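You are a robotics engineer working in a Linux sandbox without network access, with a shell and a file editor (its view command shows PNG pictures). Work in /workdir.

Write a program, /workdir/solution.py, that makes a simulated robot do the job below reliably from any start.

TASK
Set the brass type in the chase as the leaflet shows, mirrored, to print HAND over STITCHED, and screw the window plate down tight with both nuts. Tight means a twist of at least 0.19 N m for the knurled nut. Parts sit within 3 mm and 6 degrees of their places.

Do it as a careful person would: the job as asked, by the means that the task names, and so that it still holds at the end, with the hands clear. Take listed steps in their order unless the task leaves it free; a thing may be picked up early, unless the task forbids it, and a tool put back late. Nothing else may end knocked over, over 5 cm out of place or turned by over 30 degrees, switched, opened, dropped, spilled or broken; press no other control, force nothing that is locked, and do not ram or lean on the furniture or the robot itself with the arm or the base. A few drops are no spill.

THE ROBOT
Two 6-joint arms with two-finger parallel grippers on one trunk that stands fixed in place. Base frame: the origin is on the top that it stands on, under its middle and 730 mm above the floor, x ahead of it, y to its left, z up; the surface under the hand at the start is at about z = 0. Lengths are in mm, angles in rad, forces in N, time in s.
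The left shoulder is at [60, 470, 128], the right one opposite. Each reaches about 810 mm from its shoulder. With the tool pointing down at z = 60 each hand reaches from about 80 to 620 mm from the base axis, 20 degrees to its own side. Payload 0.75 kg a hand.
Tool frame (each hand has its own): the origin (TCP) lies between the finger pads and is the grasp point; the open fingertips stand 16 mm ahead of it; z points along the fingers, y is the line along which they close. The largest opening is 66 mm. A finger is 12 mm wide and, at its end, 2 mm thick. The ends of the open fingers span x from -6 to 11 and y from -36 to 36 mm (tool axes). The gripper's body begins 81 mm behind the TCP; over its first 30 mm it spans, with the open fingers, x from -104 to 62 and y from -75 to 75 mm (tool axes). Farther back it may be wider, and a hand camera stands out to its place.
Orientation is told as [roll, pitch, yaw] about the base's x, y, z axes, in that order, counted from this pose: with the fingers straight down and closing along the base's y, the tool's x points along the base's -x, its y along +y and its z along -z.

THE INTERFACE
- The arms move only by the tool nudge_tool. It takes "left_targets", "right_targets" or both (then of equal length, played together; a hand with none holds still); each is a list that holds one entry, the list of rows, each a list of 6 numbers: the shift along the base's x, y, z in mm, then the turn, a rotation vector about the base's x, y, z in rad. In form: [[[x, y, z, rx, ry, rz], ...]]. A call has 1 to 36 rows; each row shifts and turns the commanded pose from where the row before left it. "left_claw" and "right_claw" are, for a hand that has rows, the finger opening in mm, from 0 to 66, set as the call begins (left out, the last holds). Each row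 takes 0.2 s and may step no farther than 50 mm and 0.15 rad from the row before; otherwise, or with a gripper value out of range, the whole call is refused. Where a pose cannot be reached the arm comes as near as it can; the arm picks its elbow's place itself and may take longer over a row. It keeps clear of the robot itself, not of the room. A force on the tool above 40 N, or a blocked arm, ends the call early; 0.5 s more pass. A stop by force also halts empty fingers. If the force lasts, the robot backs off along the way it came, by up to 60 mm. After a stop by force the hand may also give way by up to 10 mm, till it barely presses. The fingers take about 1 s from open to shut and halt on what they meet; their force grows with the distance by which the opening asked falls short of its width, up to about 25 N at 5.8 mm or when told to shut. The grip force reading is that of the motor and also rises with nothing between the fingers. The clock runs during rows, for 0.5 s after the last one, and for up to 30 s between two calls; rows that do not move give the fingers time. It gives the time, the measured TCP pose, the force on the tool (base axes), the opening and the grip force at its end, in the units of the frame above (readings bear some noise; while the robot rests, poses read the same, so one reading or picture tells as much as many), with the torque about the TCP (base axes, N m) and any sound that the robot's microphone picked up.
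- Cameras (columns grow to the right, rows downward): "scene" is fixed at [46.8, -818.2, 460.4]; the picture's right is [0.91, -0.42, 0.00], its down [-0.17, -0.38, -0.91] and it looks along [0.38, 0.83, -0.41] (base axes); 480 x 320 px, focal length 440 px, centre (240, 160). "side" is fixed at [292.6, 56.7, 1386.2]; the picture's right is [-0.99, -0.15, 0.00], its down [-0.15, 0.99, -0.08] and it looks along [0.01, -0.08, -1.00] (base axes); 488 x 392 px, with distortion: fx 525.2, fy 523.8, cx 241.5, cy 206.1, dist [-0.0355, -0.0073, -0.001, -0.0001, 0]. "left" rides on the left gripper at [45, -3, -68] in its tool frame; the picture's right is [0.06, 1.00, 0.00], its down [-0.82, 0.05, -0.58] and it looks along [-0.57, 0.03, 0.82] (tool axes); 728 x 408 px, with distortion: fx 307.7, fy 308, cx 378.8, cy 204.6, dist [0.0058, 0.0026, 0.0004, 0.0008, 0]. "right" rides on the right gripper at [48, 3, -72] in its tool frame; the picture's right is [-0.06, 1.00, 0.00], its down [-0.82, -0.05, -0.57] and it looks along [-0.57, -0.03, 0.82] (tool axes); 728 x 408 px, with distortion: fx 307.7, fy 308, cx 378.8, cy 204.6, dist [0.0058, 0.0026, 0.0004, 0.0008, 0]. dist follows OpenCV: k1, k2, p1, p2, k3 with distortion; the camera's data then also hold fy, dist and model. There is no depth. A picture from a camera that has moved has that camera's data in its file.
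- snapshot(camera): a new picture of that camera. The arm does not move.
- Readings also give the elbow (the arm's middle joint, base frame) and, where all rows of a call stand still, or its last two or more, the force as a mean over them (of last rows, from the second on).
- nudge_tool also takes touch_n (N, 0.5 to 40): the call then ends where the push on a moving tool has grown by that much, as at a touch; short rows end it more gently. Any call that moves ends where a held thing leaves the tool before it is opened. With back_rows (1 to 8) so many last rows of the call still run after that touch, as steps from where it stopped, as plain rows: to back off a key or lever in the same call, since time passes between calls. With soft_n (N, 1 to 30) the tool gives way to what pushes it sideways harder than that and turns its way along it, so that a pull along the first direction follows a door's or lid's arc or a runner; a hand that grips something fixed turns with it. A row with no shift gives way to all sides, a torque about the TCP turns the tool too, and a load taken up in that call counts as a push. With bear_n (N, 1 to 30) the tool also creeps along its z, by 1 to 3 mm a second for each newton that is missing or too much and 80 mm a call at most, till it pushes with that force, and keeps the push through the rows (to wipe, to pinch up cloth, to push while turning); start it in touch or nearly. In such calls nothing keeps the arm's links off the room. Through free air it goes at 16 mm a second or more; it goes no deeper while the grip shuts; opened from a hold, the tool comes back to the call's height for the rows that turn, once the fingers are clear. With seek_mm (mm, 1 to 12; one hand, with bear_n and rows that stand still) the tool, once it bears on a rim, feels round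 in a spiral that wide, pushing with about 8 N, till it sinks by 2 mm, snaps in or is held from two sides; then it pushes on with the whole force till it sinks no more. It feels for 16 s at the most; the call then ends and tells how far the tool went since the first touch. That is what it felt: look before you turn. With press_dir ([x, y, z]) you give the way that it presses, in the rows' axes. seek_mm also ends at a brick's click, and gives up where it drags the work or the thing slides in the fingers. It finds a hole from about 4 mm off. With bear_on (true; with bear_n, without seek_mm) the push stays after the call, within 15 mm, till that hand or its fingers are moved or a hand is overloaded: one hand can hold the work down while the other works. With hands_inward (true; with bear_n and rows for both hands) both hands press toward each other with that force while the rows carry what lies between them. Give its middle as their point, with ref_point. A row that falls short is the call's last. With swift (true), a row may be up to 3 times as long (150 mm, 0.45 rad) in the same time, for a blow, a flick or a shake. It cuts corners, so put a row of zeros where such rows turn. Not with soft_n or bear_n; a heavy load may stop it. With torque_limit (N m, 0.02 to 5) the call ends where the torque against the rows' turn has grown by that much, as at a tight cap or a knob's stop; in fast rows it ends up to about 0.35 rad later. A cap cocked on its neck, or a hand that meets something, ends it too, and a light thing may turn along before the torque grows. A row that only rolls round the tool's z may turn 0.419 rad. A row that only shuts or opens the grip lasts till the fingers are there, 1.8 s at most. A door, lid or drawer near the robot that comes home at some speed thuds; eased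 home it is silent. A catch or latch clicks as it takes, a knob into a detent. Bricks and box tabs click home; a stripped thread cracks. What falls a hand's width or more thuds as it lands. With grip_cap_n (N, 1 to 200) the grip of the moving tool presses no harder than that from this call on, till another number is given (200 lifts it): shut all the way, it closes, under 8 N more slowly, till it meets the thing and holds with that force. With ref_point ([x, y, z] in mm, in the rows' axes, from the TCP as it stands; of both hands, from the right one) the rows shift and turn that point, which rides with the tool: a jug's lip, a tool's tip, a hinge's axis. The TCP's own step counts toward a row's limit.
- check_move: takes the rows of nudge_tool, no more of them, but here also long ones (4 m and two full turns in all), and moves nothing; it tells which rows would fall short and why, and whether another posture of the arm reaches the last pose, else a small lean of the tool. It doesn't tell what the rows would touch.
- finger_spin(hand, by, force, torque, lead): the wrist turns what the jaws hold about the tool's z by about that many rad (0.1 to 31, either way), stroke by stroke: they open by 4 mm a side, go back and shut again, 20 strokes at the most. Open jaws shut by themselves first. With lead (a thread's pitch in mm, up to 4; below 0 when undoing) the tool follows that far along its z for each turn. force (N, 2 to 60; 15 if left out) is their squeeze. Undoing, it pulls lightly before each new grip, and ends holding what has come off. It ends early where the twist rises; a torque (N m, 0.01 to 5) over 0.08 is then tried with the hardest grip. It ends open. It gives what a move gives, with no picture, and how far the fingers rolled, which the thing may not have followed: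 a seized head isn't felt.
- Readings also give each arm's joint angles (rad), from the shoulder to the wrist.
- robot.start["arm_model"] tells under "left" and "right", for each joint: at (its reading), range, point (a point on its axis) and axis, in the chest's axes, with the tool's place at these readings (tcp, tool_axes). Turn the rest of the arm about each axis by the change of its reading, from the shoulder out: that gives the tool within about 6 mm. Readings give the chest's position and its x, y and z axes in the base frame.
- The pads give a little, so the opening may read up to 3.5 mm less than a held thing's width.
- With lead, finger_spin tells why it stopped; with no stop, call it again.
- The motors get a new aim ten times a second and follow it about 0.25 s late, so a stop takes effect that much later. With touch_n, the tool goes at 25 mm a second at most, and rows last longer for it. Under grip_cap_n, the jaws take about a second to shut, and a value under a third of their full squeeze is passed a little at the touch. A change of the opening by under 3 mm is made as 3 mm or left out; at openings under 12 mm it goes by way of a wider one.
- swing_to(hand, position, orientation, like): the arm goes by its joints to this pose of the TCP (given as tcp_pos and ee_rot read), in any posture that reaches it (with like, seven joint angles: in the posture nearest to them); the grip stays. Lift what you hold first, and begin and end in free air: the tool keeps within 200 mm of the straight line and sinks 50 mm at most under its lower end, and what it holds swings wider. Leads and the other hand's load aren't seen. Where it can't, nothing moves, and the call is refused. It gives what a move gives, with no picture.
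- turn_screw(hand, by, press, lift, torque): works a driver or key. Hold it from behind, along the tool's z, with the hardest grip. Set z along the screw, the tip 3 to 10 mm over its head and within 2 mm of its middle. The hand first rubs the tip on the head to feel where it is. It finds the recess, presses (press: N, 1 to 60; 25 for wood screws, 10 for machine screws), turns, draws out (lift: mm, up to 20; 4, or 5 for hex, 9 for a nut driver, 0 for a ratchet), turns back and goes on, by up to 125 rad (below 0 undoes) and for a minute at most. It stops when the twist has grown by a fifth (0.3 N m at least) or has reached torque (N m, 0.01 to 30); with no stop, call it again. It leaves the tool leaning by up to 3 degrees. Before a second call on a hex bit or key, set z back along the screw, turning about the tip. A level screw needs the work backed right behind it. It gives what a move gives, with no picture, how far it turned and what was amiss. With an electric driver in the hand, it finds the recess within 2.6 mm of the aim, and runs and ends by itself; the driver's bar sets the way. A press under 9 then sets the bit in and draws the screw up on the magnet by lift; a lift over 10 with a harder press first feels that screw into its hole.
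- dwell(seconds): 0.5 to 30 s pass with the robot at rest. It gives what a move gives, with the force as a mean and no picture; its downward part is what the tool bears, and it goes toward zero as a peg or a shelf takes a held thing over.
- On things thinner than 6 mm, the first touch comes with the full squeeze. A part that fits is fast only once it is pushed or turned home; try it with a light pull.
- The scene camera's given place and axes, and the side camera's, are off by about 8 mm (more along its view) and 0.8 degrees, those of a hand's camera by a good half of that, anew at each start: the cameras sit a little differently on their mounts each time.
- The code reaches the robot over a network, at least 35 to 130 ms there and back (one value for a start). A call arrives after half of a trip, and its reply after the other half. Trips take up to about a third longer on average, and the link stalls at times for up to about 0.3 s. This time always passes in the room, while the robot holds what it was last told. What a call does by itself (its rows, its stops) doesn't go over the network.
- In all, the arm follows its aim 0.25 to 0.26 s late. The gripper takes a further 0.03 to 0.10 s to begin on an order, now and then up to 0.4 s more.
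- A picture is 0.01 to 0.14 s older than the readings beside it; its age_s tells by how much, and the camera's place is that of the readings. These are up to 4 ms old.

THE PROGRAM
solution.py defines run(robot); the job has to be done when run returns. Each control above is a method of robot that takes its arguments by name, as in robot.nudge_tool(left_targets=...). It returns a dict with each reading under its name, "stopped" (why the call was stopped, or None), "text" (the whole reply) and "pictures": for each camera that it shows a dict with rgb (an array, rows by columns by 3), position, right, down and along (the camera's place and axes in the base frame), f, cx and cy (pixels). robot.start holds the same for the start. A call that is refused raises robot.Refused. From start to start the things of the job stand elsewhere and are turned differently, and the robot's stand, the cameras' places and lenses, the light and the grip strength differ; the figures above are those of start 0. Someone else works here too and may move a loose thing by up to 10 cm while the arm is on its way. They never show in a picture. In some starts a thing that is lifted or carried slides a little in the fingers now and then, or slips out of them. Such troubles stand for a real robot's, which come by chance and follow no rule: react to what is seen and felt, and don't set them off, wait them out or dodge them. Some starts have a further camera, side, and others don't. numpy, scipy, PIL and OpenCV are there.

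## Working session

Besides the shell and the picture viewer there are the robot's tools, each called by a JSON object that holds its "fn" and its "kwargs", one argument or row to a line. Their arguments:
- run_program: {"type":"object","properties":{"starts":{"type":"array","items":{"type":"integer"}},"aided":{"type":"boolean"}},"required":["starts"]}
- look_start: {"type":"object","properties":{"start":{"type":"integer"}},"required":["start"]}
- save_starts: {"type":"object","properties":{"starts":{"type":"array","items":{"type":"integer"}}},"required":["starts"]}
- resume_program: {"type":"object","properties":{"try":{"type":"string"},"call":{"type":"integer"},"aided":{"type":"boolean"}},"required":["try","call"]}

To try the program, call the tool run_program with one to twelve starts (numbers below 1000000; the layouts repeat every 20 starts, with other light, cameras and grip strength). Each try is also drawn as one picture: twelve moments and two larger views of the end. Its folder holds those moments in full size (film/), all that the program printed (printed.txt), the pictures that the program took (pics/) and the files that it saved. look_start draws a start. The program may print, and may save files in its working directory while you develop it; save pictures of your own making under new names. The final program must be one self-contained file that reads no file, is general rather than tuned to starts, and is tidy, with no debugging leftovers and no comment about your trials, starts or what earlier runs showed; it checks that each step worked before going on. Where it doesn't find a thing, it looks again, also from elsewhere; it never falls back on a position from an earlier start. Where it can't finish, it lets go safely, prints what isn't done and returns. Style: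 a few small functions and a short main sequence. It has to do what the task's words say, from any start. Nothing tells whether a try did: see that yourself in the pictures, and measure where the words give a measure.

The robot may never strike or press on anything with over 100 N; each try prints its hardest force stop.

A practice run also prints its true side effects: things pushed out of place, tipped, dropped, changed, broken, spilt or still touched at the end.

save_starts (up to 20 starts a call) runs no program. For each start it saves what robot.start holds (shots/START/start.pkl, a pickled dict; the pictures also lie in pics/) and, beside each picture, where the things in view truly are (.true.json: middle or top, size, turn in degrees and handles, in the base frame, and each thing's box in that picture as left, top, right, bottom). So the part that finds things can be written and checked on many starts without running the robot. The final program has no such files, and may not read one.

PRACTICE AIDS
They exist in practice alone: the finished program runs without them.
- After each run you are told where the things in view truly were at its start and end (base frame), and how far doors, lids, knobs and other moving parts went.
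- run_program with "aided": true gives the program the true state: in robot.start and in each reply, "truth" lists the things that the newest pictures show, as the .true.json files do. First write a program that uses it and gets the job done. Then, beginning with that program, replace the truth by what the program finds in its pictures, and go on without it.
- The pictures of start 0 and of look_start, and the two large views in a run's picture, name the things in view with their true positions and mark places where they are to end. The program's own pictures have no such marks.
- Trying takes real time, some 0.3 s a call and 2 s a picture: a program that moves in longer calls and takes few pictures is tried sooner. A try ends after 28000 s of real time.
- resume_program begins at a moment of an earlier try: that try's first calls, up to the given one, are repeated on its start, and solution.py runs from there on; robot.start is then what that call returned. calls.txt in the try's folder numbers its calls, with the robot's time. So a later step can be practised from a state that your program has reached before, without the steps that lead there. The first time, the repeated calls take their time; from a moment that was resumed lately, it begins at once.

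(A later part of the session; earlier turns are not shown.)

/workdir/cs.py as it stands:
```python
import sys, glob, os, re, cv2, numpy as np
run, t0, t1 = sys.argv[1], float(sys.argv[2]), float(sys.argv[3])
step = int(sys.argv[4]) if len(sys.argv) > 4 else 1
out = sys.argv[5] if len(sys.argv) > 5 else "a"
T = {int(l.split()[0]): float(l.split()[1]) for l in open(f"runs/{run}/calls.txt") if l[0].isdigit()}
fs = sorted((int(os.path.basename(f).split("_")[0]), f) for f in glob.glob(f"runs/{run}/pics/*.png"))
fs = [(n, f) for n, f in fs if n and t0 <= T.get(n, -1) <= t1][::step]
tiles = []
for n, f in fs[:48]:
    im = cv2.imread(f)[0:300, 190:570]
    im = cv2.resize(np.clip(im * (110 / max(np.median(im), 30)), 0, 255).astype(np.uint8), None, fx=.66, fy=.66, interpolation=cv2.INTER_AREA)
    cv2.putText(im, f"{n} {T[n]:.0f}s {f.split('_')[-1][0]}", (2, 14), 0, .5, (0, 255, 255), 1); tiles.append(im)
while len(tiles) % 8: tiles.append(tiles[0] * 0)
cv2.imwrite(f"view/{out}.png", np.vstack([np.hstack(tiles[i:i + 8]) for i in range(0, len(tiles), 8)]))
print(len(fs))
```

View /workdir/view/a.png

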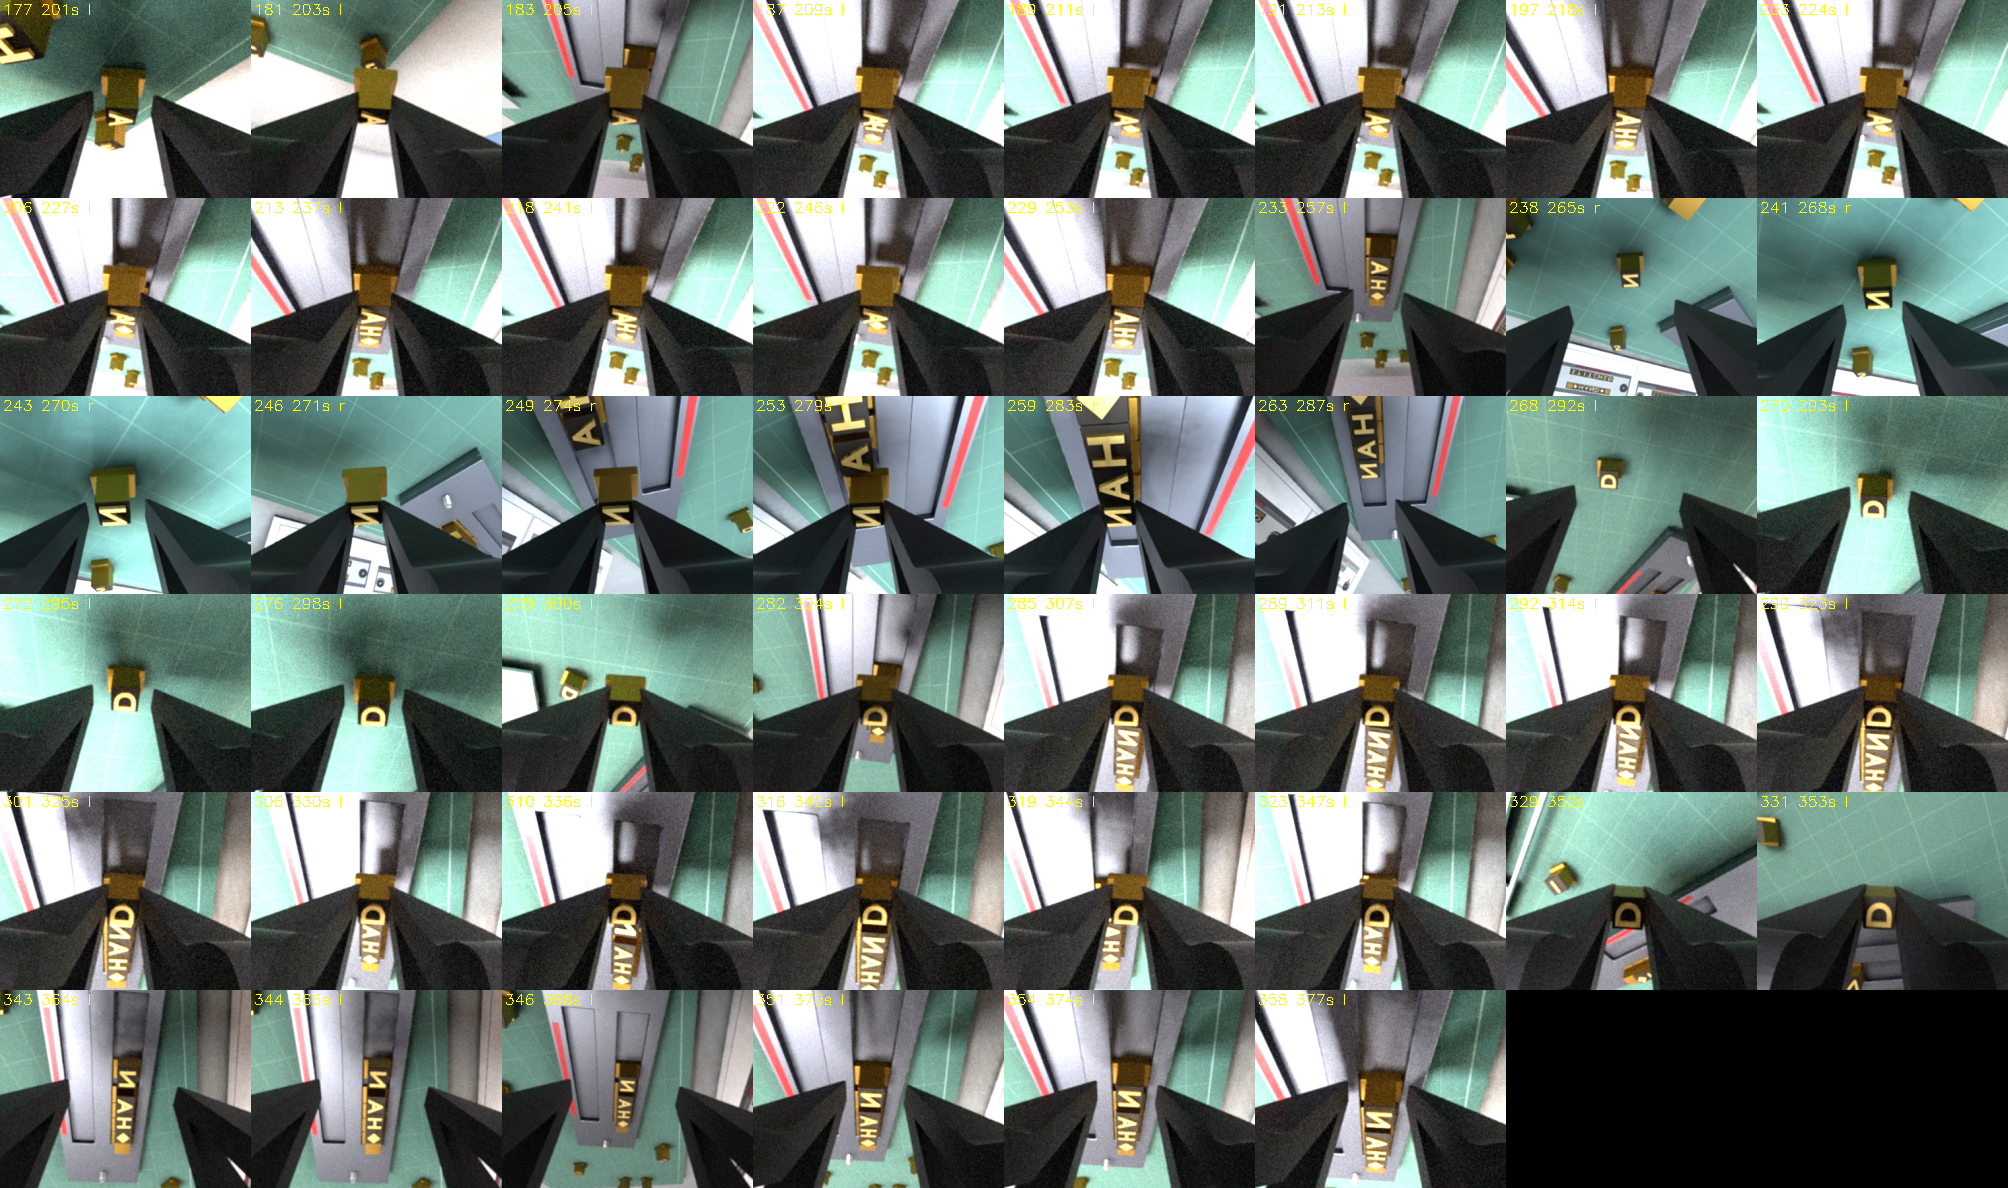

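View /workdir/view/b.png

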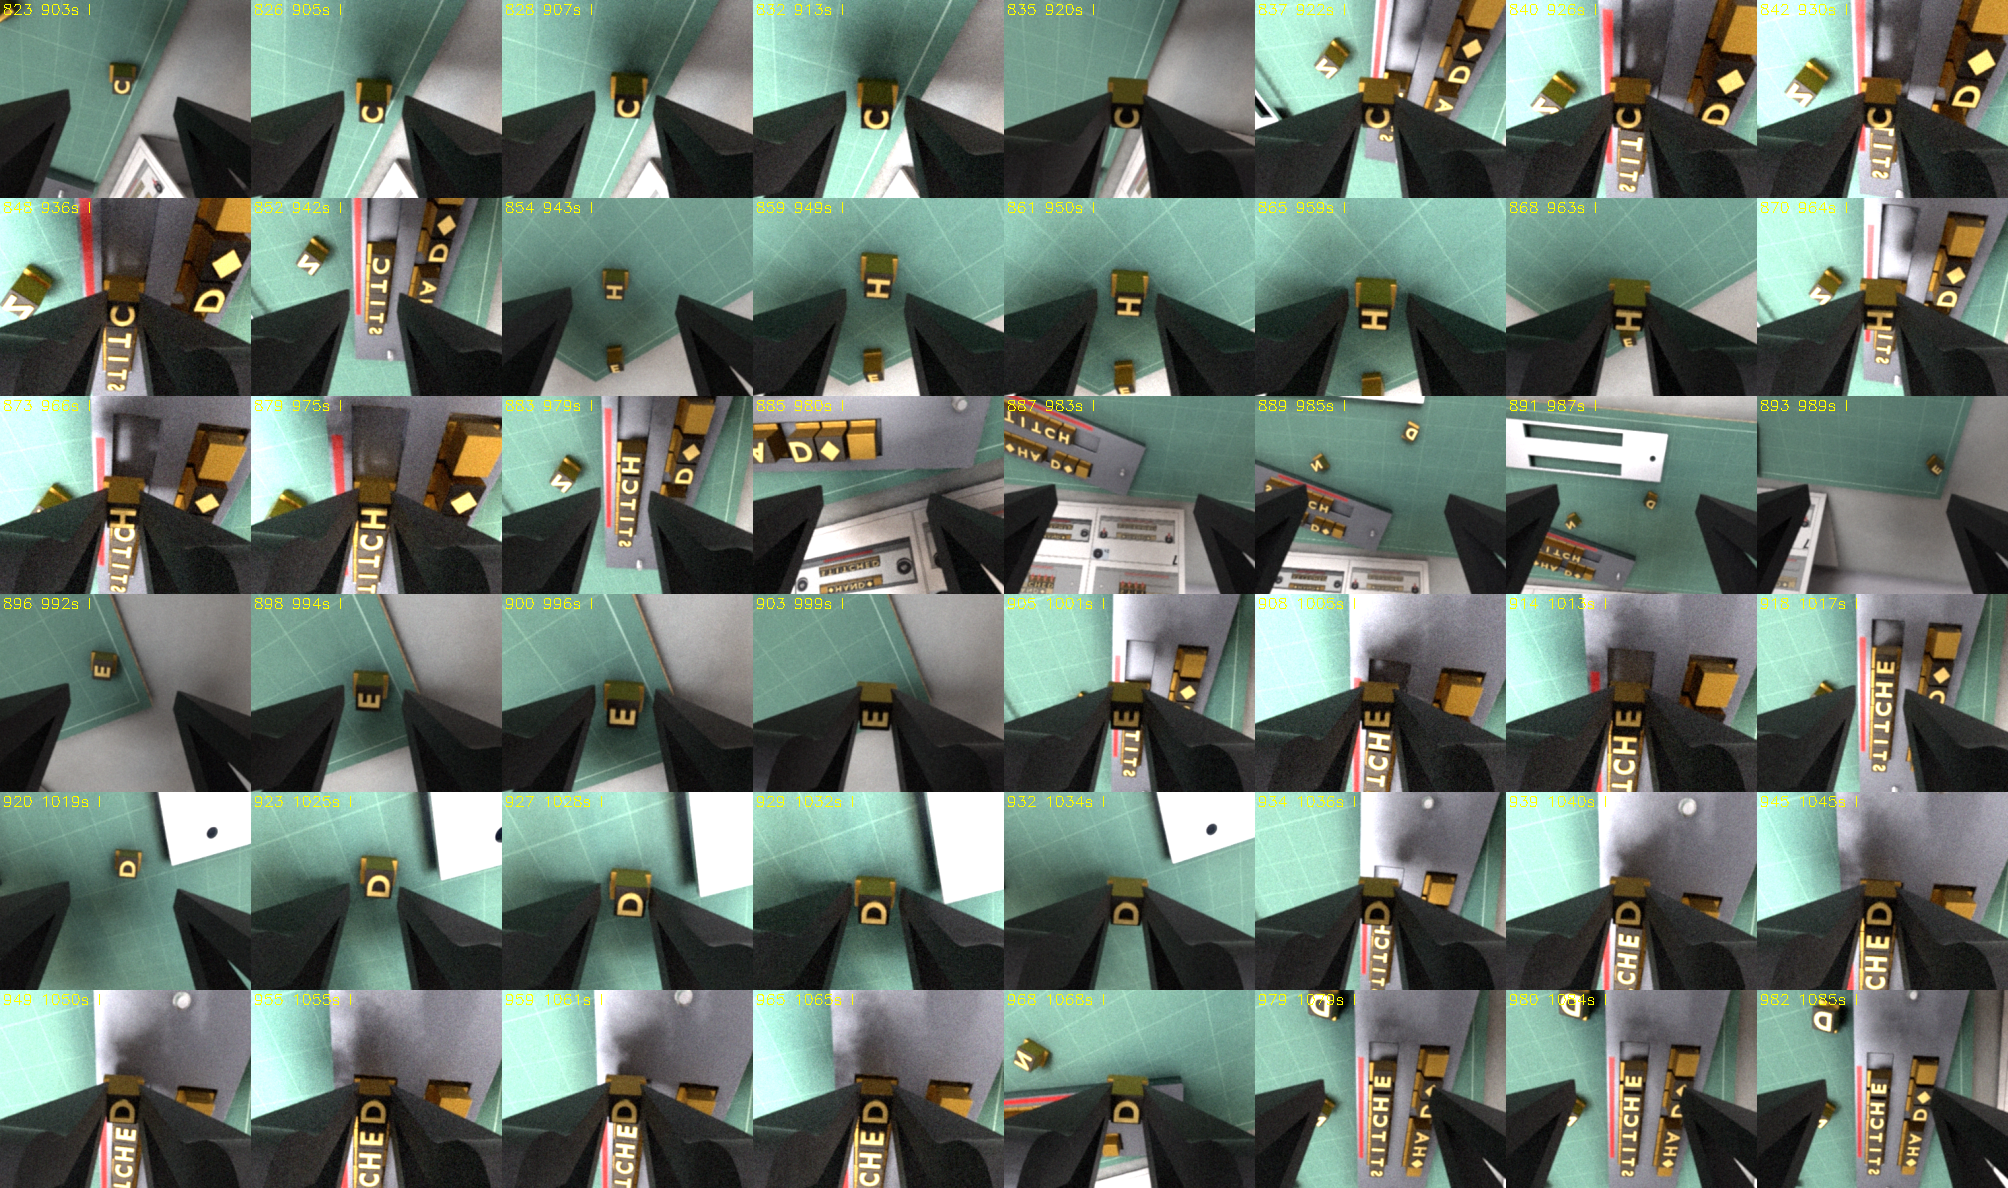

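```bash
cd /workdir && ./py cs.py 051_start76 1078 1230 1 a; ./py cs.py 051_start82 200 520 2 b;  ./py cs.py 051_start84 200 400 1 c; cat src/h_plan.py src/e_find.py
```

```text
32
35
49


# ---------------------------------------------------------------- choosing a grip

# thing: as it is once the fingers have shut; skew: its pose before that, and hold: the hand's pose, both in its frame;
# lean: about the closing axis when the hand lets go, None if it is to right the thing.
Grip = namedtuple("Grip", "cost arm thing skew hold opening lean direct")
LEANS = np.radians([0, 10, -10, 20, -20, 32, -32])
PAD = shift(3.5, 0, 11)
HOVER, DETOUR, SKEWED = 65, 3.0, 4.0
HOUSING = np.array([[x, y, z] for z, reach in ((81, 104), (104, 125), (170, 125)) for x, y in [
    (reach, 0), (reach - 8, 30), (reach - 8, -30), (50, 65), (50, -65), (0, 75), (0, -75), (-45, 55), (-45, -55),
    (-62, 0)]] + [[-58, 20, 58], [-58, -20, 58]])


def finger_points(opening, heights=(0, 7, 14, 24)):
    return np.array([[x, side * (opening / 2 + y), h - 16] for h in heights for side in (-1, 1)
                     for x in (-8.9 - 0.18 * h, -3.8, 1.3 + 0.37 * h) for y in (0, 2 + 0.45 * h)])


def crowding(hands, opening, boxes, floor):
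    """How close the open hand comes to the boxes at each pose: 0 with room to spare, high if it would touch."""
    local = np.vstack([finger_points(opening), HOUSING])
    margin = np.where(local[:, 2] > 40, 7, 0)
    points = local @ hands[:, :3, :3].transpose(0, 2, 1) + hands[:, None, :3, 3]
    gaps = np.where(margin, points[..., 2] - floor - MAT, 99)
    for pose, size in boxes:
        near = norm(hands[:, :2, 3] - pose[:2, 3]) < 220 + size[0]
        beyond = abs(apply(inv(pose), points[near])) - size
        gaps[near] = np.minimum(gaps[near], norm(np.maximum(beyond, 0)) + np.minimum(beyond.max(-1), 0))
    return np.interp((gaps - margin).min(1), [-7, 0, 2.5, 8], [12, 6, 0.6, 0])


def effort(arm, hands):
    return np.maximum(arm.strain(hands), arm.strain(hands @ shift(z=HOVER)))


def effort_to_set(bench, arm, name, hold):
    """How awkward it is to bring a thing so held to the next seat, tilted as it is on the way in."""
    seat = bench.chase @ SEATS[bench.count]
    return max(effort(arm, seat @ hold), arm.strain(seat @ shift(z=46) @ turn(-0.12 * X * (name != NUT)) @ hold))


def twins(thing):
    """The thing in each pose in which it looks the same."""
    if thing.name != NUT:
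        turns = [turn(Z * half) for half in (0, PI)[:1 + (thing.name in HALF_WAY_ROUND)]]
    elif abs(thing.pose[2, 2]) > 0.92:
        turns = [turn(Z * angle) for angle in np.arange(6) * PI / 6]
    else:
        turns = [turn(Z * np.arctan2(thing.pose[2, 1], thing.pose[2, 0]))]
    return [thing._replace(pose=thing.pose @ step) for step in turns]


def shoved(thing):
    """The thing as it is, and as the shutting fingers can turn it: on the spot, and a leaning nut onto its rim."""
    axis, middle = thing.pose[:3, 2], middle_of(thing)
    if thing.name == PLATE or thing.name == NUT and abs(axis[2]) > 0.92:
        return [thing]
    tips = [0 * Z, unit(np.cross(Z, axis)) * np.arcsin(axis[2])] if thing.name == NUT and abs(axis[2]) > 0.3 else [0 * Z]
    turns = [upright(*middle, yaw) @ turn(tip) @ shift(*-middle) for tip in tips for yaw in (0, -0.5, 0.5)]
    return [thing] + [thing._replace(pose=step @ thing.pose) for step in turns[1:]]


def holds(thing, sunk):
    """The ways in which the fingers can take the thing, which may lie sunk in a slot: hold, width and lean."""
    pose, floor, round_ = thing.pose, corners(thing)[:, 2].min() + 6 * sunk, thing.name == NUT
    widths = {NUT: (None, 26, 9), PLATE: (None, 57.6, None)}.get(thing.name, (14.5, 14, 23))
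    for axis, width in enumerate(widths):
        if width is None or abs(pose[2, axis]) > 0.45 + 0.15 * sunk:
            continue
        across = unit(pose[:3, axis] * (1, 1, 0)) if sunk and abs(pose[2, 2]) <= 0.92 else pose[:3, axis]
        for closing in (across, -across):
            up = pose[:3, 2] * np.sign(pose[2, 2]) if abs(pose[2, 2]) > 0.92 else unit(Z - closing * closing[2])
            for lean in [0.7] if round_ and stands(turned_over(thing)) else LEANS:
                axes = np.c_[np.cross(closing, up), closing, up] @ rot(Y * lean)
                if round_ and not stands(thing):
                    pad = pose[:3, 3] + 9.5 * up * (axis == 2)
                elif round_ or thing.name == PLATE:
                    pad = apply(pose, Z * (1.8 if round_ else -1)) - 2 * axes[:, 0] * round_
                elif stands(thing):
                    aside = -2.8 - 8 * max(0, axes[:, 2] @ pose[:3, 0]) if axis == 1 else 0
                    pad = apply(pose, (aside, 0, body_top(thing.name) - 4.6))
                else:
                    pad = apply(pose, Z * (12.5 if axis < 2 else 11))
                hand = frame(axes, pad) @ PAD
                clear = floor + 2 - 0.7 * round_ - apply(hand, finger_points(width, [0]))[:, 2].min()
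                yield inv(pose) @ shift(z=max(0, clear) * (thing.name != PLATE)) @ hand, width, lean


def fit_to_set(name, hold, slack=0):
    """Whether a thing so held can go straight to its place, without the fingers meeting the type."""
    limit = {NUT: 0.12, PLATE: 0.45}.get(name, 0.65)
    if abs(hold[1, 1]) < 0.95 or hold[2, 2] < np.cos(limit):
        return False
    if name in (NUT, PLATE):
        return abs(hold[0, 3]) < (5 if name == NUT else 25)
    fingers = apply(hold, finger_points(0, np.arange(0, 20, 1.5)))
    beside = fingers[fingers[:, 2] < body_top(name) + 0.5]
    return len(beside) > 36 and beside[:, 0].max() < 6.5 + slack and beside[:, 2].min() > 5.5


def righting(name, hold):
    """The lean that brings a thing so held nearest to upright, or from its head to its side; the tilt left."""
    tilt = np.arctan2(hold[2, 0], hold[2, 2])
    on_head = tilt > (2.2 if name == NUT else 2.45)
    lean = np.clip(-tilt, -0.8 if on_head and name == NUT else -0.66, 0.58)
    return lean, tilt + lean - PI / 2 * on_head


def grips(bench, thing):
    """All grips on the thing, with what each costs apart from reaching it."""
    sunk = thing.name not in (NUT, PLATE) and bench.covers(middle_of(thing))
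    for twin, taken in [(twin, taken) for twin in twins(thing) for taken in shoved(twin)]:
        for hold, width, lean in holds(taken, sunk):
            if taken is not twin:
                points = apply(inv(taken.pose @ hold), corners(twin))
                width = 2 * abs(points[(abs(points[:, 0] + 2.5) < 9.5) & (points[:, 2] > -17), 1]).max(initial=width / 2)
            left = righting(thing.name, hold)[1]
            tips = 1.0 if thing.name == NUT else 0.55 if twin.pose[2, 2] > -0.7 else 0.8
            rights = abs(hold[2, 1]) < 0.3 and -0.01 < left < tips
            for arm in bench.arms:
                at_seat = effort_to_set(bench, arm, thing.name, hold) if fit_to_set(thing.name, hold) else np.inf
                direct = at_seat < np.inf if stands(thing) else rights
                onward = DETOUR if not direct else at_seat + 0.2 * (hold[0, 0] < 0) if stands(thing) else 2 * left
                cost = onward + abs(lean) + abs((taken.pose @ hold)[2, 1]) + 0.05 * (arm is not bench.arm)
                yield Grip(cost + SKEWED * (taken is not twin), arm, taken, inv(taken.pose) @ twin.pose, hold,
                           min(width + 14, 66), None if rights else lean, direct)


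def mat_crowding(grip):
    """How close a finger comes to the mat's edge, if the thing lies on the table beside it."""
    view, floor = grip.thing.view, corners(grip.thing)[:, 2].min()
    if view is None or grip.thing.name == PLATE or floor > 12:
        return 0
    ring = view.mat(np.c_[circle(24) + middle_of(grip.thing)[:2], np.full(20, floor + MAT)])
    if (ring > 0).sum() > (0.55 if floor > 7 else 0.8) * (ring != 0).sum():
        return 0
    fingers = apply(grip.thing.pose @ grip.hold, finger_points(grip.opening, np.arange(0, 25, 3)))
    for gap, cost in ((0, 6), (1.5, 3), (3, 1.5), (4.5, 0.5)):
        low = fingers[fingers[:, 2] < floor + MAT + gap] * (1, 1, 0) + Z * (floor + MAT)
        if len(low) and (view.mat(low[:, None] + np.pad(circle(gap, corners=8), ((0, 0), (0, 1)))) > 0).any():
            return cost
    return 0


def resting_place(bench, grip):
    """The best place on the mat for a thing held by this grip: cost, the hand's pose there and the thing at rest."""
    lean, left = righting(grip.thing.name, grip.hold) if grip.lean is None else (grip.lean, 0)
    held = grip.thing._replace(pose=turn(Y * lean) @ inv(grip.hold), view=None)
    hand = shift(*-middle_of(held)[:2], -corners(held)[:, 2].min()) @ turn(Y * lean)
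    rested = held._replace(pose=turn(-Y * left) @ held.pose)
    rested = rested._replace(pose=shift(*-middle_of(rested)[:2], -corners(rested)[:, 2].min()) @ rested.pose)
    places = np.array([upright(*spot, yaw) for spot in SPOTS[bench.free] for yaw in np.arange(12) * PI / 6]).reshape(-1, 4, 4)
    cost = effort(grip.arm, places @ hand) + norm(places[:, :3, 3] - (bench.chase @ SEATS[bench.count])[:3, 3]) / 1000
    best = np.argsort(cost)[:min(500, np.isfinite(cost).sum())]
    if not len(best) or grip.thing.name == PLATE:
        return np.inf, None, None
    places, cost, boxes = places[best], cost[best], bench.obstacles(grip.thing)
    onward = np.full(len(places), DETOUR)
    for then in grips(bench, rested):
        if then.direct and then.cost < DETOUR:
            hands = places @ then.thing.pose @ then.hold
            price = then.cost + effort(then.arm, hands)
            better = price < onward
            price[better] += crowding(hands[better], then.opening, boxes, MAT)
            onward = np.minimum(onward, price)
    cost += onward + crowding(places @ hand, grip.opening, boxes, MAT)
    return cost.min(), places[cost.argmin()] @ hand, rested._replace(pose=places[cost.argmin()] @ rested.pose)


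def lookout(grip):
    return grip.thing.pose @ grip.hold @ shift(-8, 0, HOVER)


def reachable(grip):
    return grip.arm.reaches(lookout(grip), grip.thing.pose @ grip.hold @ shift(z=-4))


def poised(bench, grip):
    """Whether the hand in use is turned about as it is for this grip."""
    return grip.arm is bench.arm and norm(between(grip.arm.pose, grip.thing.pose @ grip.hold)[3:]) < 0.45


def choose_grip(bench, thing, inertia=0.0):
    """The best grip on the thing: one that takes it to its seat or rights it, or else leads to such a one."""
    boxes, options = bench.obstacles(thing), {}
    floor = bench.chase[2, 3] - 15 if bench.under(thing) else corners(thing)[:, 2].min()
    for grip in grips(bench, thing):
        hand = grip.thing.pose @ grip.hold
        cost = grip.cost + effort(grip.arm, hand) + inertia * (not poised(bench, grip))
        if cost < np.inf:
            cost += 2 * sum(norm(between(hand, tried) * [1, 1, 1, 100, 100, 100]) < 30 for tried in bench.failed)
            for narrow in (0, 5, 10)[:1 if thing.name == PLATE else 3]:
                option = grip._replace(opening=grip.opening - narrow)
                room = crowding(hand[None], option.opening, boxes, floor)[0] + mat_crowding(option) + (narrow / 8.5) ** 3
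                options.setdefault((grip.arm, *hand.round(2).flat), []).append(option._replace(cost=cost + room))
    best, count = (np.inf, None), 0
    for grip in sorted((min(same, key=lambda grip: grip.cost) for same in options.values()), key=lambda grip: grip.cost):
        if grip.cost >= best[0] or count == 16:
            break
        reached = reachable(grip) if grip.cost + 0.5 * (not grip.direct) < best[0] else False
        if reached is not False:
            onward = 0 if grip.direct else min(resting_place(bench, grip)[0], 99)
            doubt = 5 * (reached is None and inertia > 0)
            best, count = min(best, (grip.cost + onward + doubt, grip), key=lambda pair: pair[0]), count + 1
    return best[1]


# ---------------------------------------------------------------- finding things

LOOSE = np.array([10, 10, 10, 0.05, 0.05, 0.15])


def find_mount(view, opening):
    """The camera's true pose in the hand's frame, from the fingers in its picture, and how well they fit."""
    shape = finger_shape(opening)
    local, normals, _ = expected_edges(view, shape, view.hand, [])
    shifts = grid(np.arange(-16, 17.0), np.arange(-12, 13.0), np.arange(-21, 22, 1.5))
    pixels = view.project(apply(view.hand, local + shifts[:, None]))
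    light = cv2.GaussianBlur(np.log(view.rgb.mean(2) + 10), (0, 0), 1.5)
    score = np.minimum(sample(light, pixels + 3 * normals) - sample(light, pixels - 3 * normals), 0.5).mean(1)
    guess = view.hand @ shift(*shifts[score.argmax()])
    hand, share, _ = fit(view, shape, guess, [5, 5, 5, 0.003, 0.003, 0.003], spans=(6, 4, 2, 2))
    return inv(hand) @ view.pose, share


def resting_faces():
    """Each way that a block can rest: its name, the outline of the bright face on top, and its pose under that."""
    faces = [(name, rings, shift(z=-FACE)) for name, rings in GLYPHS.items() if rings]
    faces.append((BLANK, [BODY], shift(z=-body_top(BLANK))))
    for name in (UNREAD, BLANK):
        top = body_top(name)
        half = np.array([[0, 9.8], [5.2, 9.8], [5.2, 6.95], [top, 6.95]]) - (10, 0)
        faces.append((name, [np.vstack([half * (1, -1), half[::-1]])], shift(-10, 0, -7.35) @ turn(Y * PI / 2)))
        droop = turn(X * (PI / 2 + np.arctan(2.9 / (top - 5.2))))
        faces.append((name, [box(-7.35, 7.35, -top / 2, top / 2)], droop @ shift(0, -7.5, -top / 2)))
    return faces + [(UNREAD, [FOOT], turn(X * PI))]


def face_templates():
    """Small pictures, a pixel to the millimetre, of each face at each turn, and the area in which each counts."""
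    poses, pictures, areas = [], [], []
    for name, rings, pose in resting_faces():
        for angle in np.arange(36) * PI / 18:
            corners = [((ring @ rot(Z * angle)[:2, :2].T + 15) * 4 * 16 + 24).round().astype(np.int32) for ring in rings]
            face = cv2.fillPoly(np.zeros((124, 124), np.uint8), corners, 255, cv2.LINE_8, 4)
            area = cv2.dilate(face, cv2.getStructuringElement(cv2.MORPH_ELLIPSE, (23, 23)))
            poses.append((name, turn(Z * angle) @ pose))
            pictures.append(cv2.resize(cv2.GaussianBlur(face, (0, 0), 1.5), (31, 31), interpolation=cv2.INTER_AREA))
            areas.append(cv2.resize(area, (31, 31), interpolation=cv2.INTER_AREA) > 127)
    pictures, areas = (np.reshape(a, (len(poses), -1)).astype(np.float32) for a in (pictures, areas))
    pictures -= (pictures * areas).sum(1, keepdims=True) / areas.sum(1, keepdims=True)
    return poses, unit(pictures * areas), areas


FACE_POSES, FACE_PICTURES, FACE_AREAS = face_templates()


def brass_spots(view):
    """The picture's brightness in brass, and the middles of the bright patches."""
    red, blue = view.rgb[..., 0], view.rgb[..., 2]
    brass = np.maximum(red - blue, 0) * red / 150
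    peaks = cv2.dilate(brass, np.ones((17, 17), np.uint8))
    bright = (brass > 0.55 * peaks) & (peaks > 25) & (blue < 0.85 * red) & (view.hidden == 0)
    _, _, stats, middles = cv2.connectedComponentsWithStats(bright.astype(np.uint8))
    ground = view.on_level(middles, 30)
    distance = norm(ground - view.eye)
    slant = (ground - view.eye) @ view.pose[:3, 2] / distance
    area = stats[:, 4] * distance ** 3 * slant ** 3 / view.focal.prod() / (view.eye[2] - 30)
    keep = (area > 15) & (area < 750) & (distance < max(1.7 * (view.eye[2] - 30), 220))
    return brass, middles[keep][np.argsort(-area[keep])]


def block_guesses(view, brass, spot):
    """Names and poses of the blocks whose top face looks most like the patch, best first."""
    offsets, guesses = grid(np.arange(-3, 4.0), np.arange(-3, 4.0))[:, ::-1], []
    for level in (17, 30, 43):
        middle = view.on_level(spot, level)
        patch = sample(brass, view.project(middle + grid(np.arange(-18, 19), np.arange(-18, 19), [0])[:, [1, 0, 2]]))
        windows = np.lib.stride_tricks.sliding_window_view(np.sqrt(patch + 5).reshape(37, 37), (31, 31)).reshape(49, -1)
        spread = windows ** 2 @ FACE_AREAS.T - (windows @ FACE_AREAS.T) ** 2 / FACE_AREAS.sum(1)
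        match = windows @ FACE_PICTURES.T / np.sqrt(np.maximum(spread, 1))
        for k in np.argsort(-match.max(0))[:24]:
            name, pose = FACE_POSES[k]
            guesses.append((match[:, k].max(), name, shift(*middle + np.r_[offsets[match[:, k].argmax()], 0]) @ pose))
    guesses.sort(key=lambda guess: -guess[0])
    chosen = []
    for match, name, pose in guesses:
        if match > max(0.6, guesses[0][0] - 0.15) and not any(name == n and alike(name, pose, p) for _, n, p in chosen):
            chosen.append((match, name, pose))
    return chosen[:5]


def alike(name, a, b):
    """Whether a block is turned about the same way in both poses."""
    along_row = a[:3, 0] @ b[:3, 0]
    return a[:3, 2] @ b[:3, 2] > 0.8 and (abs(along_row) if name in HALF_WAY_ROUND else along_row) > 0.8


def find_blocks(view, wanted):
    """The blocks in the picture, as far as wanted says so of their places."""
    brass, spots = brass_spots(view)
    found = []
    for spot in spots:
        known = cast(view.eye, view.rays([spot]), [(SHAPES[thing.name], thing.pose) for thing in found])[1][0]
        if known == GROUND and wanted(view.on_level(spot, 30)):
            results = []
            for match, name, guess in block_guesses(view, brass, spot):
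                pose, share, count = fit(view, SHAPES[name], guess, LOOSE)
                if share > 0.55 and count > 40:
                    results.append(Thing(name, pose, (share + match) / 2, view))
            found += sorted(results, key=lambda thing: -thing.quality)[:1]
    return [way_round(view, thing) if thing.name == "S" else thing for thing in found]


def way_round(view, thing):
    """An S is not quite the same upside down: the way round in which its outline fits more evenly."""
    def misfit(guess):
        pose = fit(view, FACE_OF_S, guess, [3, 3, 3, .02, .02, .1], spans=(2, 2, 2))[0]
        local, normals, channel = expected_edges(view, FACE_OF_S, pose, [])
        if not len(local):
            return 1
        offset = find_edges(view, view.project(apply(pose, local)), normals, channel, 2)[0]
        return np.minimum((offset - np.median(offset)) ** 2, 1).mean()

    return thing._replace(pose=min(thing.pose, thing.pose @ turn(Z * PI), key=misfit))


def dark_spots(view):
    """The picture's brightness as it sets a nut off from the mat, where it is grey, and the small black patches."""
    scale, spots = view.focal[0] / (view.eye[2] - 10), []
    light = cv2.GaussianBlur(-view.rgb @ CHANNELS[DARK].astype(np.float32), (0, 0), 1)
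    around = cv2.morphologyEx(light, cv2.MORPH_CLOSE, np.ones((int(45 * scale),) * 2, np.uint8))
    red, green, blue = cv2.split(cv2.GaussianBlur(view.rgb, (0, 0), 1))
    grey = (red < 1.2 * blue + 4) & ((green < 1.15 * red + 3) | (light < 0.33 * around))
    grey = np.float32(grey & (around > 20) & (view.hidden == 0))
    for level in (0.68, 0.45, 0.3):
        black = grey * (light < level * around)
        density = cv2.GaussianBlur(black, (0, 0), 7 * scale)
        peaks = (density > 0.22) & (density == cv2.dilate(density, np.ones((int(25 * scale),) * 2, np.uint8)))
        spots += [spot for spot in cv2.connectedComponentsWithStats(peaks.astype(np.uint8))[3][1:]
                  if view.shows(spot + circle(11 * scale)).all() and sample(black, spot + circle(24 * scale)).mean() < 0.35
                  and all(norm(spot - other) > 1.5 * scale for other in spots)]
    return light, grey, np.reshape(spots, (-1, 2))


def find_nuts(view, wanted):
    """The nuts in the picture, flat, leaning or on edge: grey within their outline, and darker all round than beyond."""
    light, grey, spots = dark_spots(view)
    results, found, even = [], [], copy.copy(view)
    even.rgb = 70 * np.log1p(view.rgb / 15)  # shadows weigh less
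    for middle in filter(wanted, view.on_level(spots, 15)):
        for yaw, tilt in [(0, 0), *grid(np.arange(6) * PI / 3, [0.8]), *grid(np.arange(6) * PI / 6, [PI / 2])]:
            guess = upright(*middle, yaw) @ turn(Y * tilt)
            pose, share, _ = fit(even, SHAPES[NUT], guess, [10, 10, 10, .2, .2, .2], spans=(5, 3, 2))
            if share > 0.5 and -40 < pose[2, 3] < 70:
                nut = Thing(NUT, pose @ turn(X * PI * (pose[2, 2] < 0)), 0, view)
                ring = outline(view.silhouette(nut), 0, 1.0)
                ring, step = ring[:, :2], ring[:, 3:5] @ [[0, 2], [-2, 0]] * view.focal[0] / norm(middle - view.eye)
                inside, outside = sample(light, ring + step), sample(light, ring - step)
                contrast = ((outside > 1.25 * inside) & view.shows(ring)).mean()
                dark = np.percentile(inside, 30) < min(0.6 * np.median(outside), 36)
                if dark and sample(grey, ring + 1.5 * step).mean() > 0.75:
                    results.append(nut._replace(quality=(share + 2 * contrast) / 3 + 0.03 * stands(nut)))
    for nut in sorted(results, key=lambda nut: -nut.quality):
        if nut.quality > 0.8 and all(apart(nut, other) > 20 for other in found):
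            found.append(nut)
    return found


def find_flat(views, shape):
    """The chase or the plate, by its outline against the mat: its pose and how well it fits."""
    spots = grid(np.arange(-140, 141, 2), np.arange(-140, 141, 2), [-5000])
    solid = np.float32(cast(Z * 5000, unit(spots), [(shape, np.eye(4))])[1] != GROUND).reshape(141, 141)
    rim = cv2.dilate(solid, np.ones((11, 11), np.uint8)) - solid
    pattern = rim / rim.sum() - solid / solid.sum()
    turned = {angle: cv2.warpAffine(pattern, cv2.getRotationMatrix2D((70, 70), np.degrees(angle), 1), (141, 141))
              for angle in np.arange(45) * PI / 45}
    table, guesses = grid(np.arange(-40, 700, 2), np.arange(-500, 500, 2), [30]).reshape(370, 500, 3), []
    for view in views:
        mat = view.mat(table).astype(np.float32)
        for angle, pattern in turned.items():
            _, score, _, (column, row) = cv2.minMaxLoc(cv2.matchTemplate(mat, pattern, cv2.TM_CCORR))
            guesses.append((score, view, upright(*table[row + 70, column + 70], angle)))
    guesses.sort(key=lambda guess: -guess[0])
    results = [locate(view, shape, guess @ turn(Z * half), 12) for _, view, guess in guesses[:4] for half in (0, PI)]
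    return max(results, key=lambda result: result[1] * result[2])[:2]


def locate(view, shape, guess, reach, others=()):
    """Fit a long, level shape that lies within reach of the guess."""
    spread, step = [reach] * 3 + [.01 + reach / 500] * 3, min(3, reach / 4)
    if reach <= 2:
        return fit(view, shape, guess, spread, others, (3, 2, 2))
    guesses = search(view, shape, guess, (reach, reach, min(reach, 12)), step, np.r_[-1, 0, 1] * step / 70, others)
    results = [fit(view, shape, guess, spread, others, (6, 4, 3)) for guess in guesses[:1 + 3 * (reach > 12)]]
    return fit(view, shape, max(results, key=lambda result: result[1] * result[2])[0], spread, others, (3, 2, 2))
```

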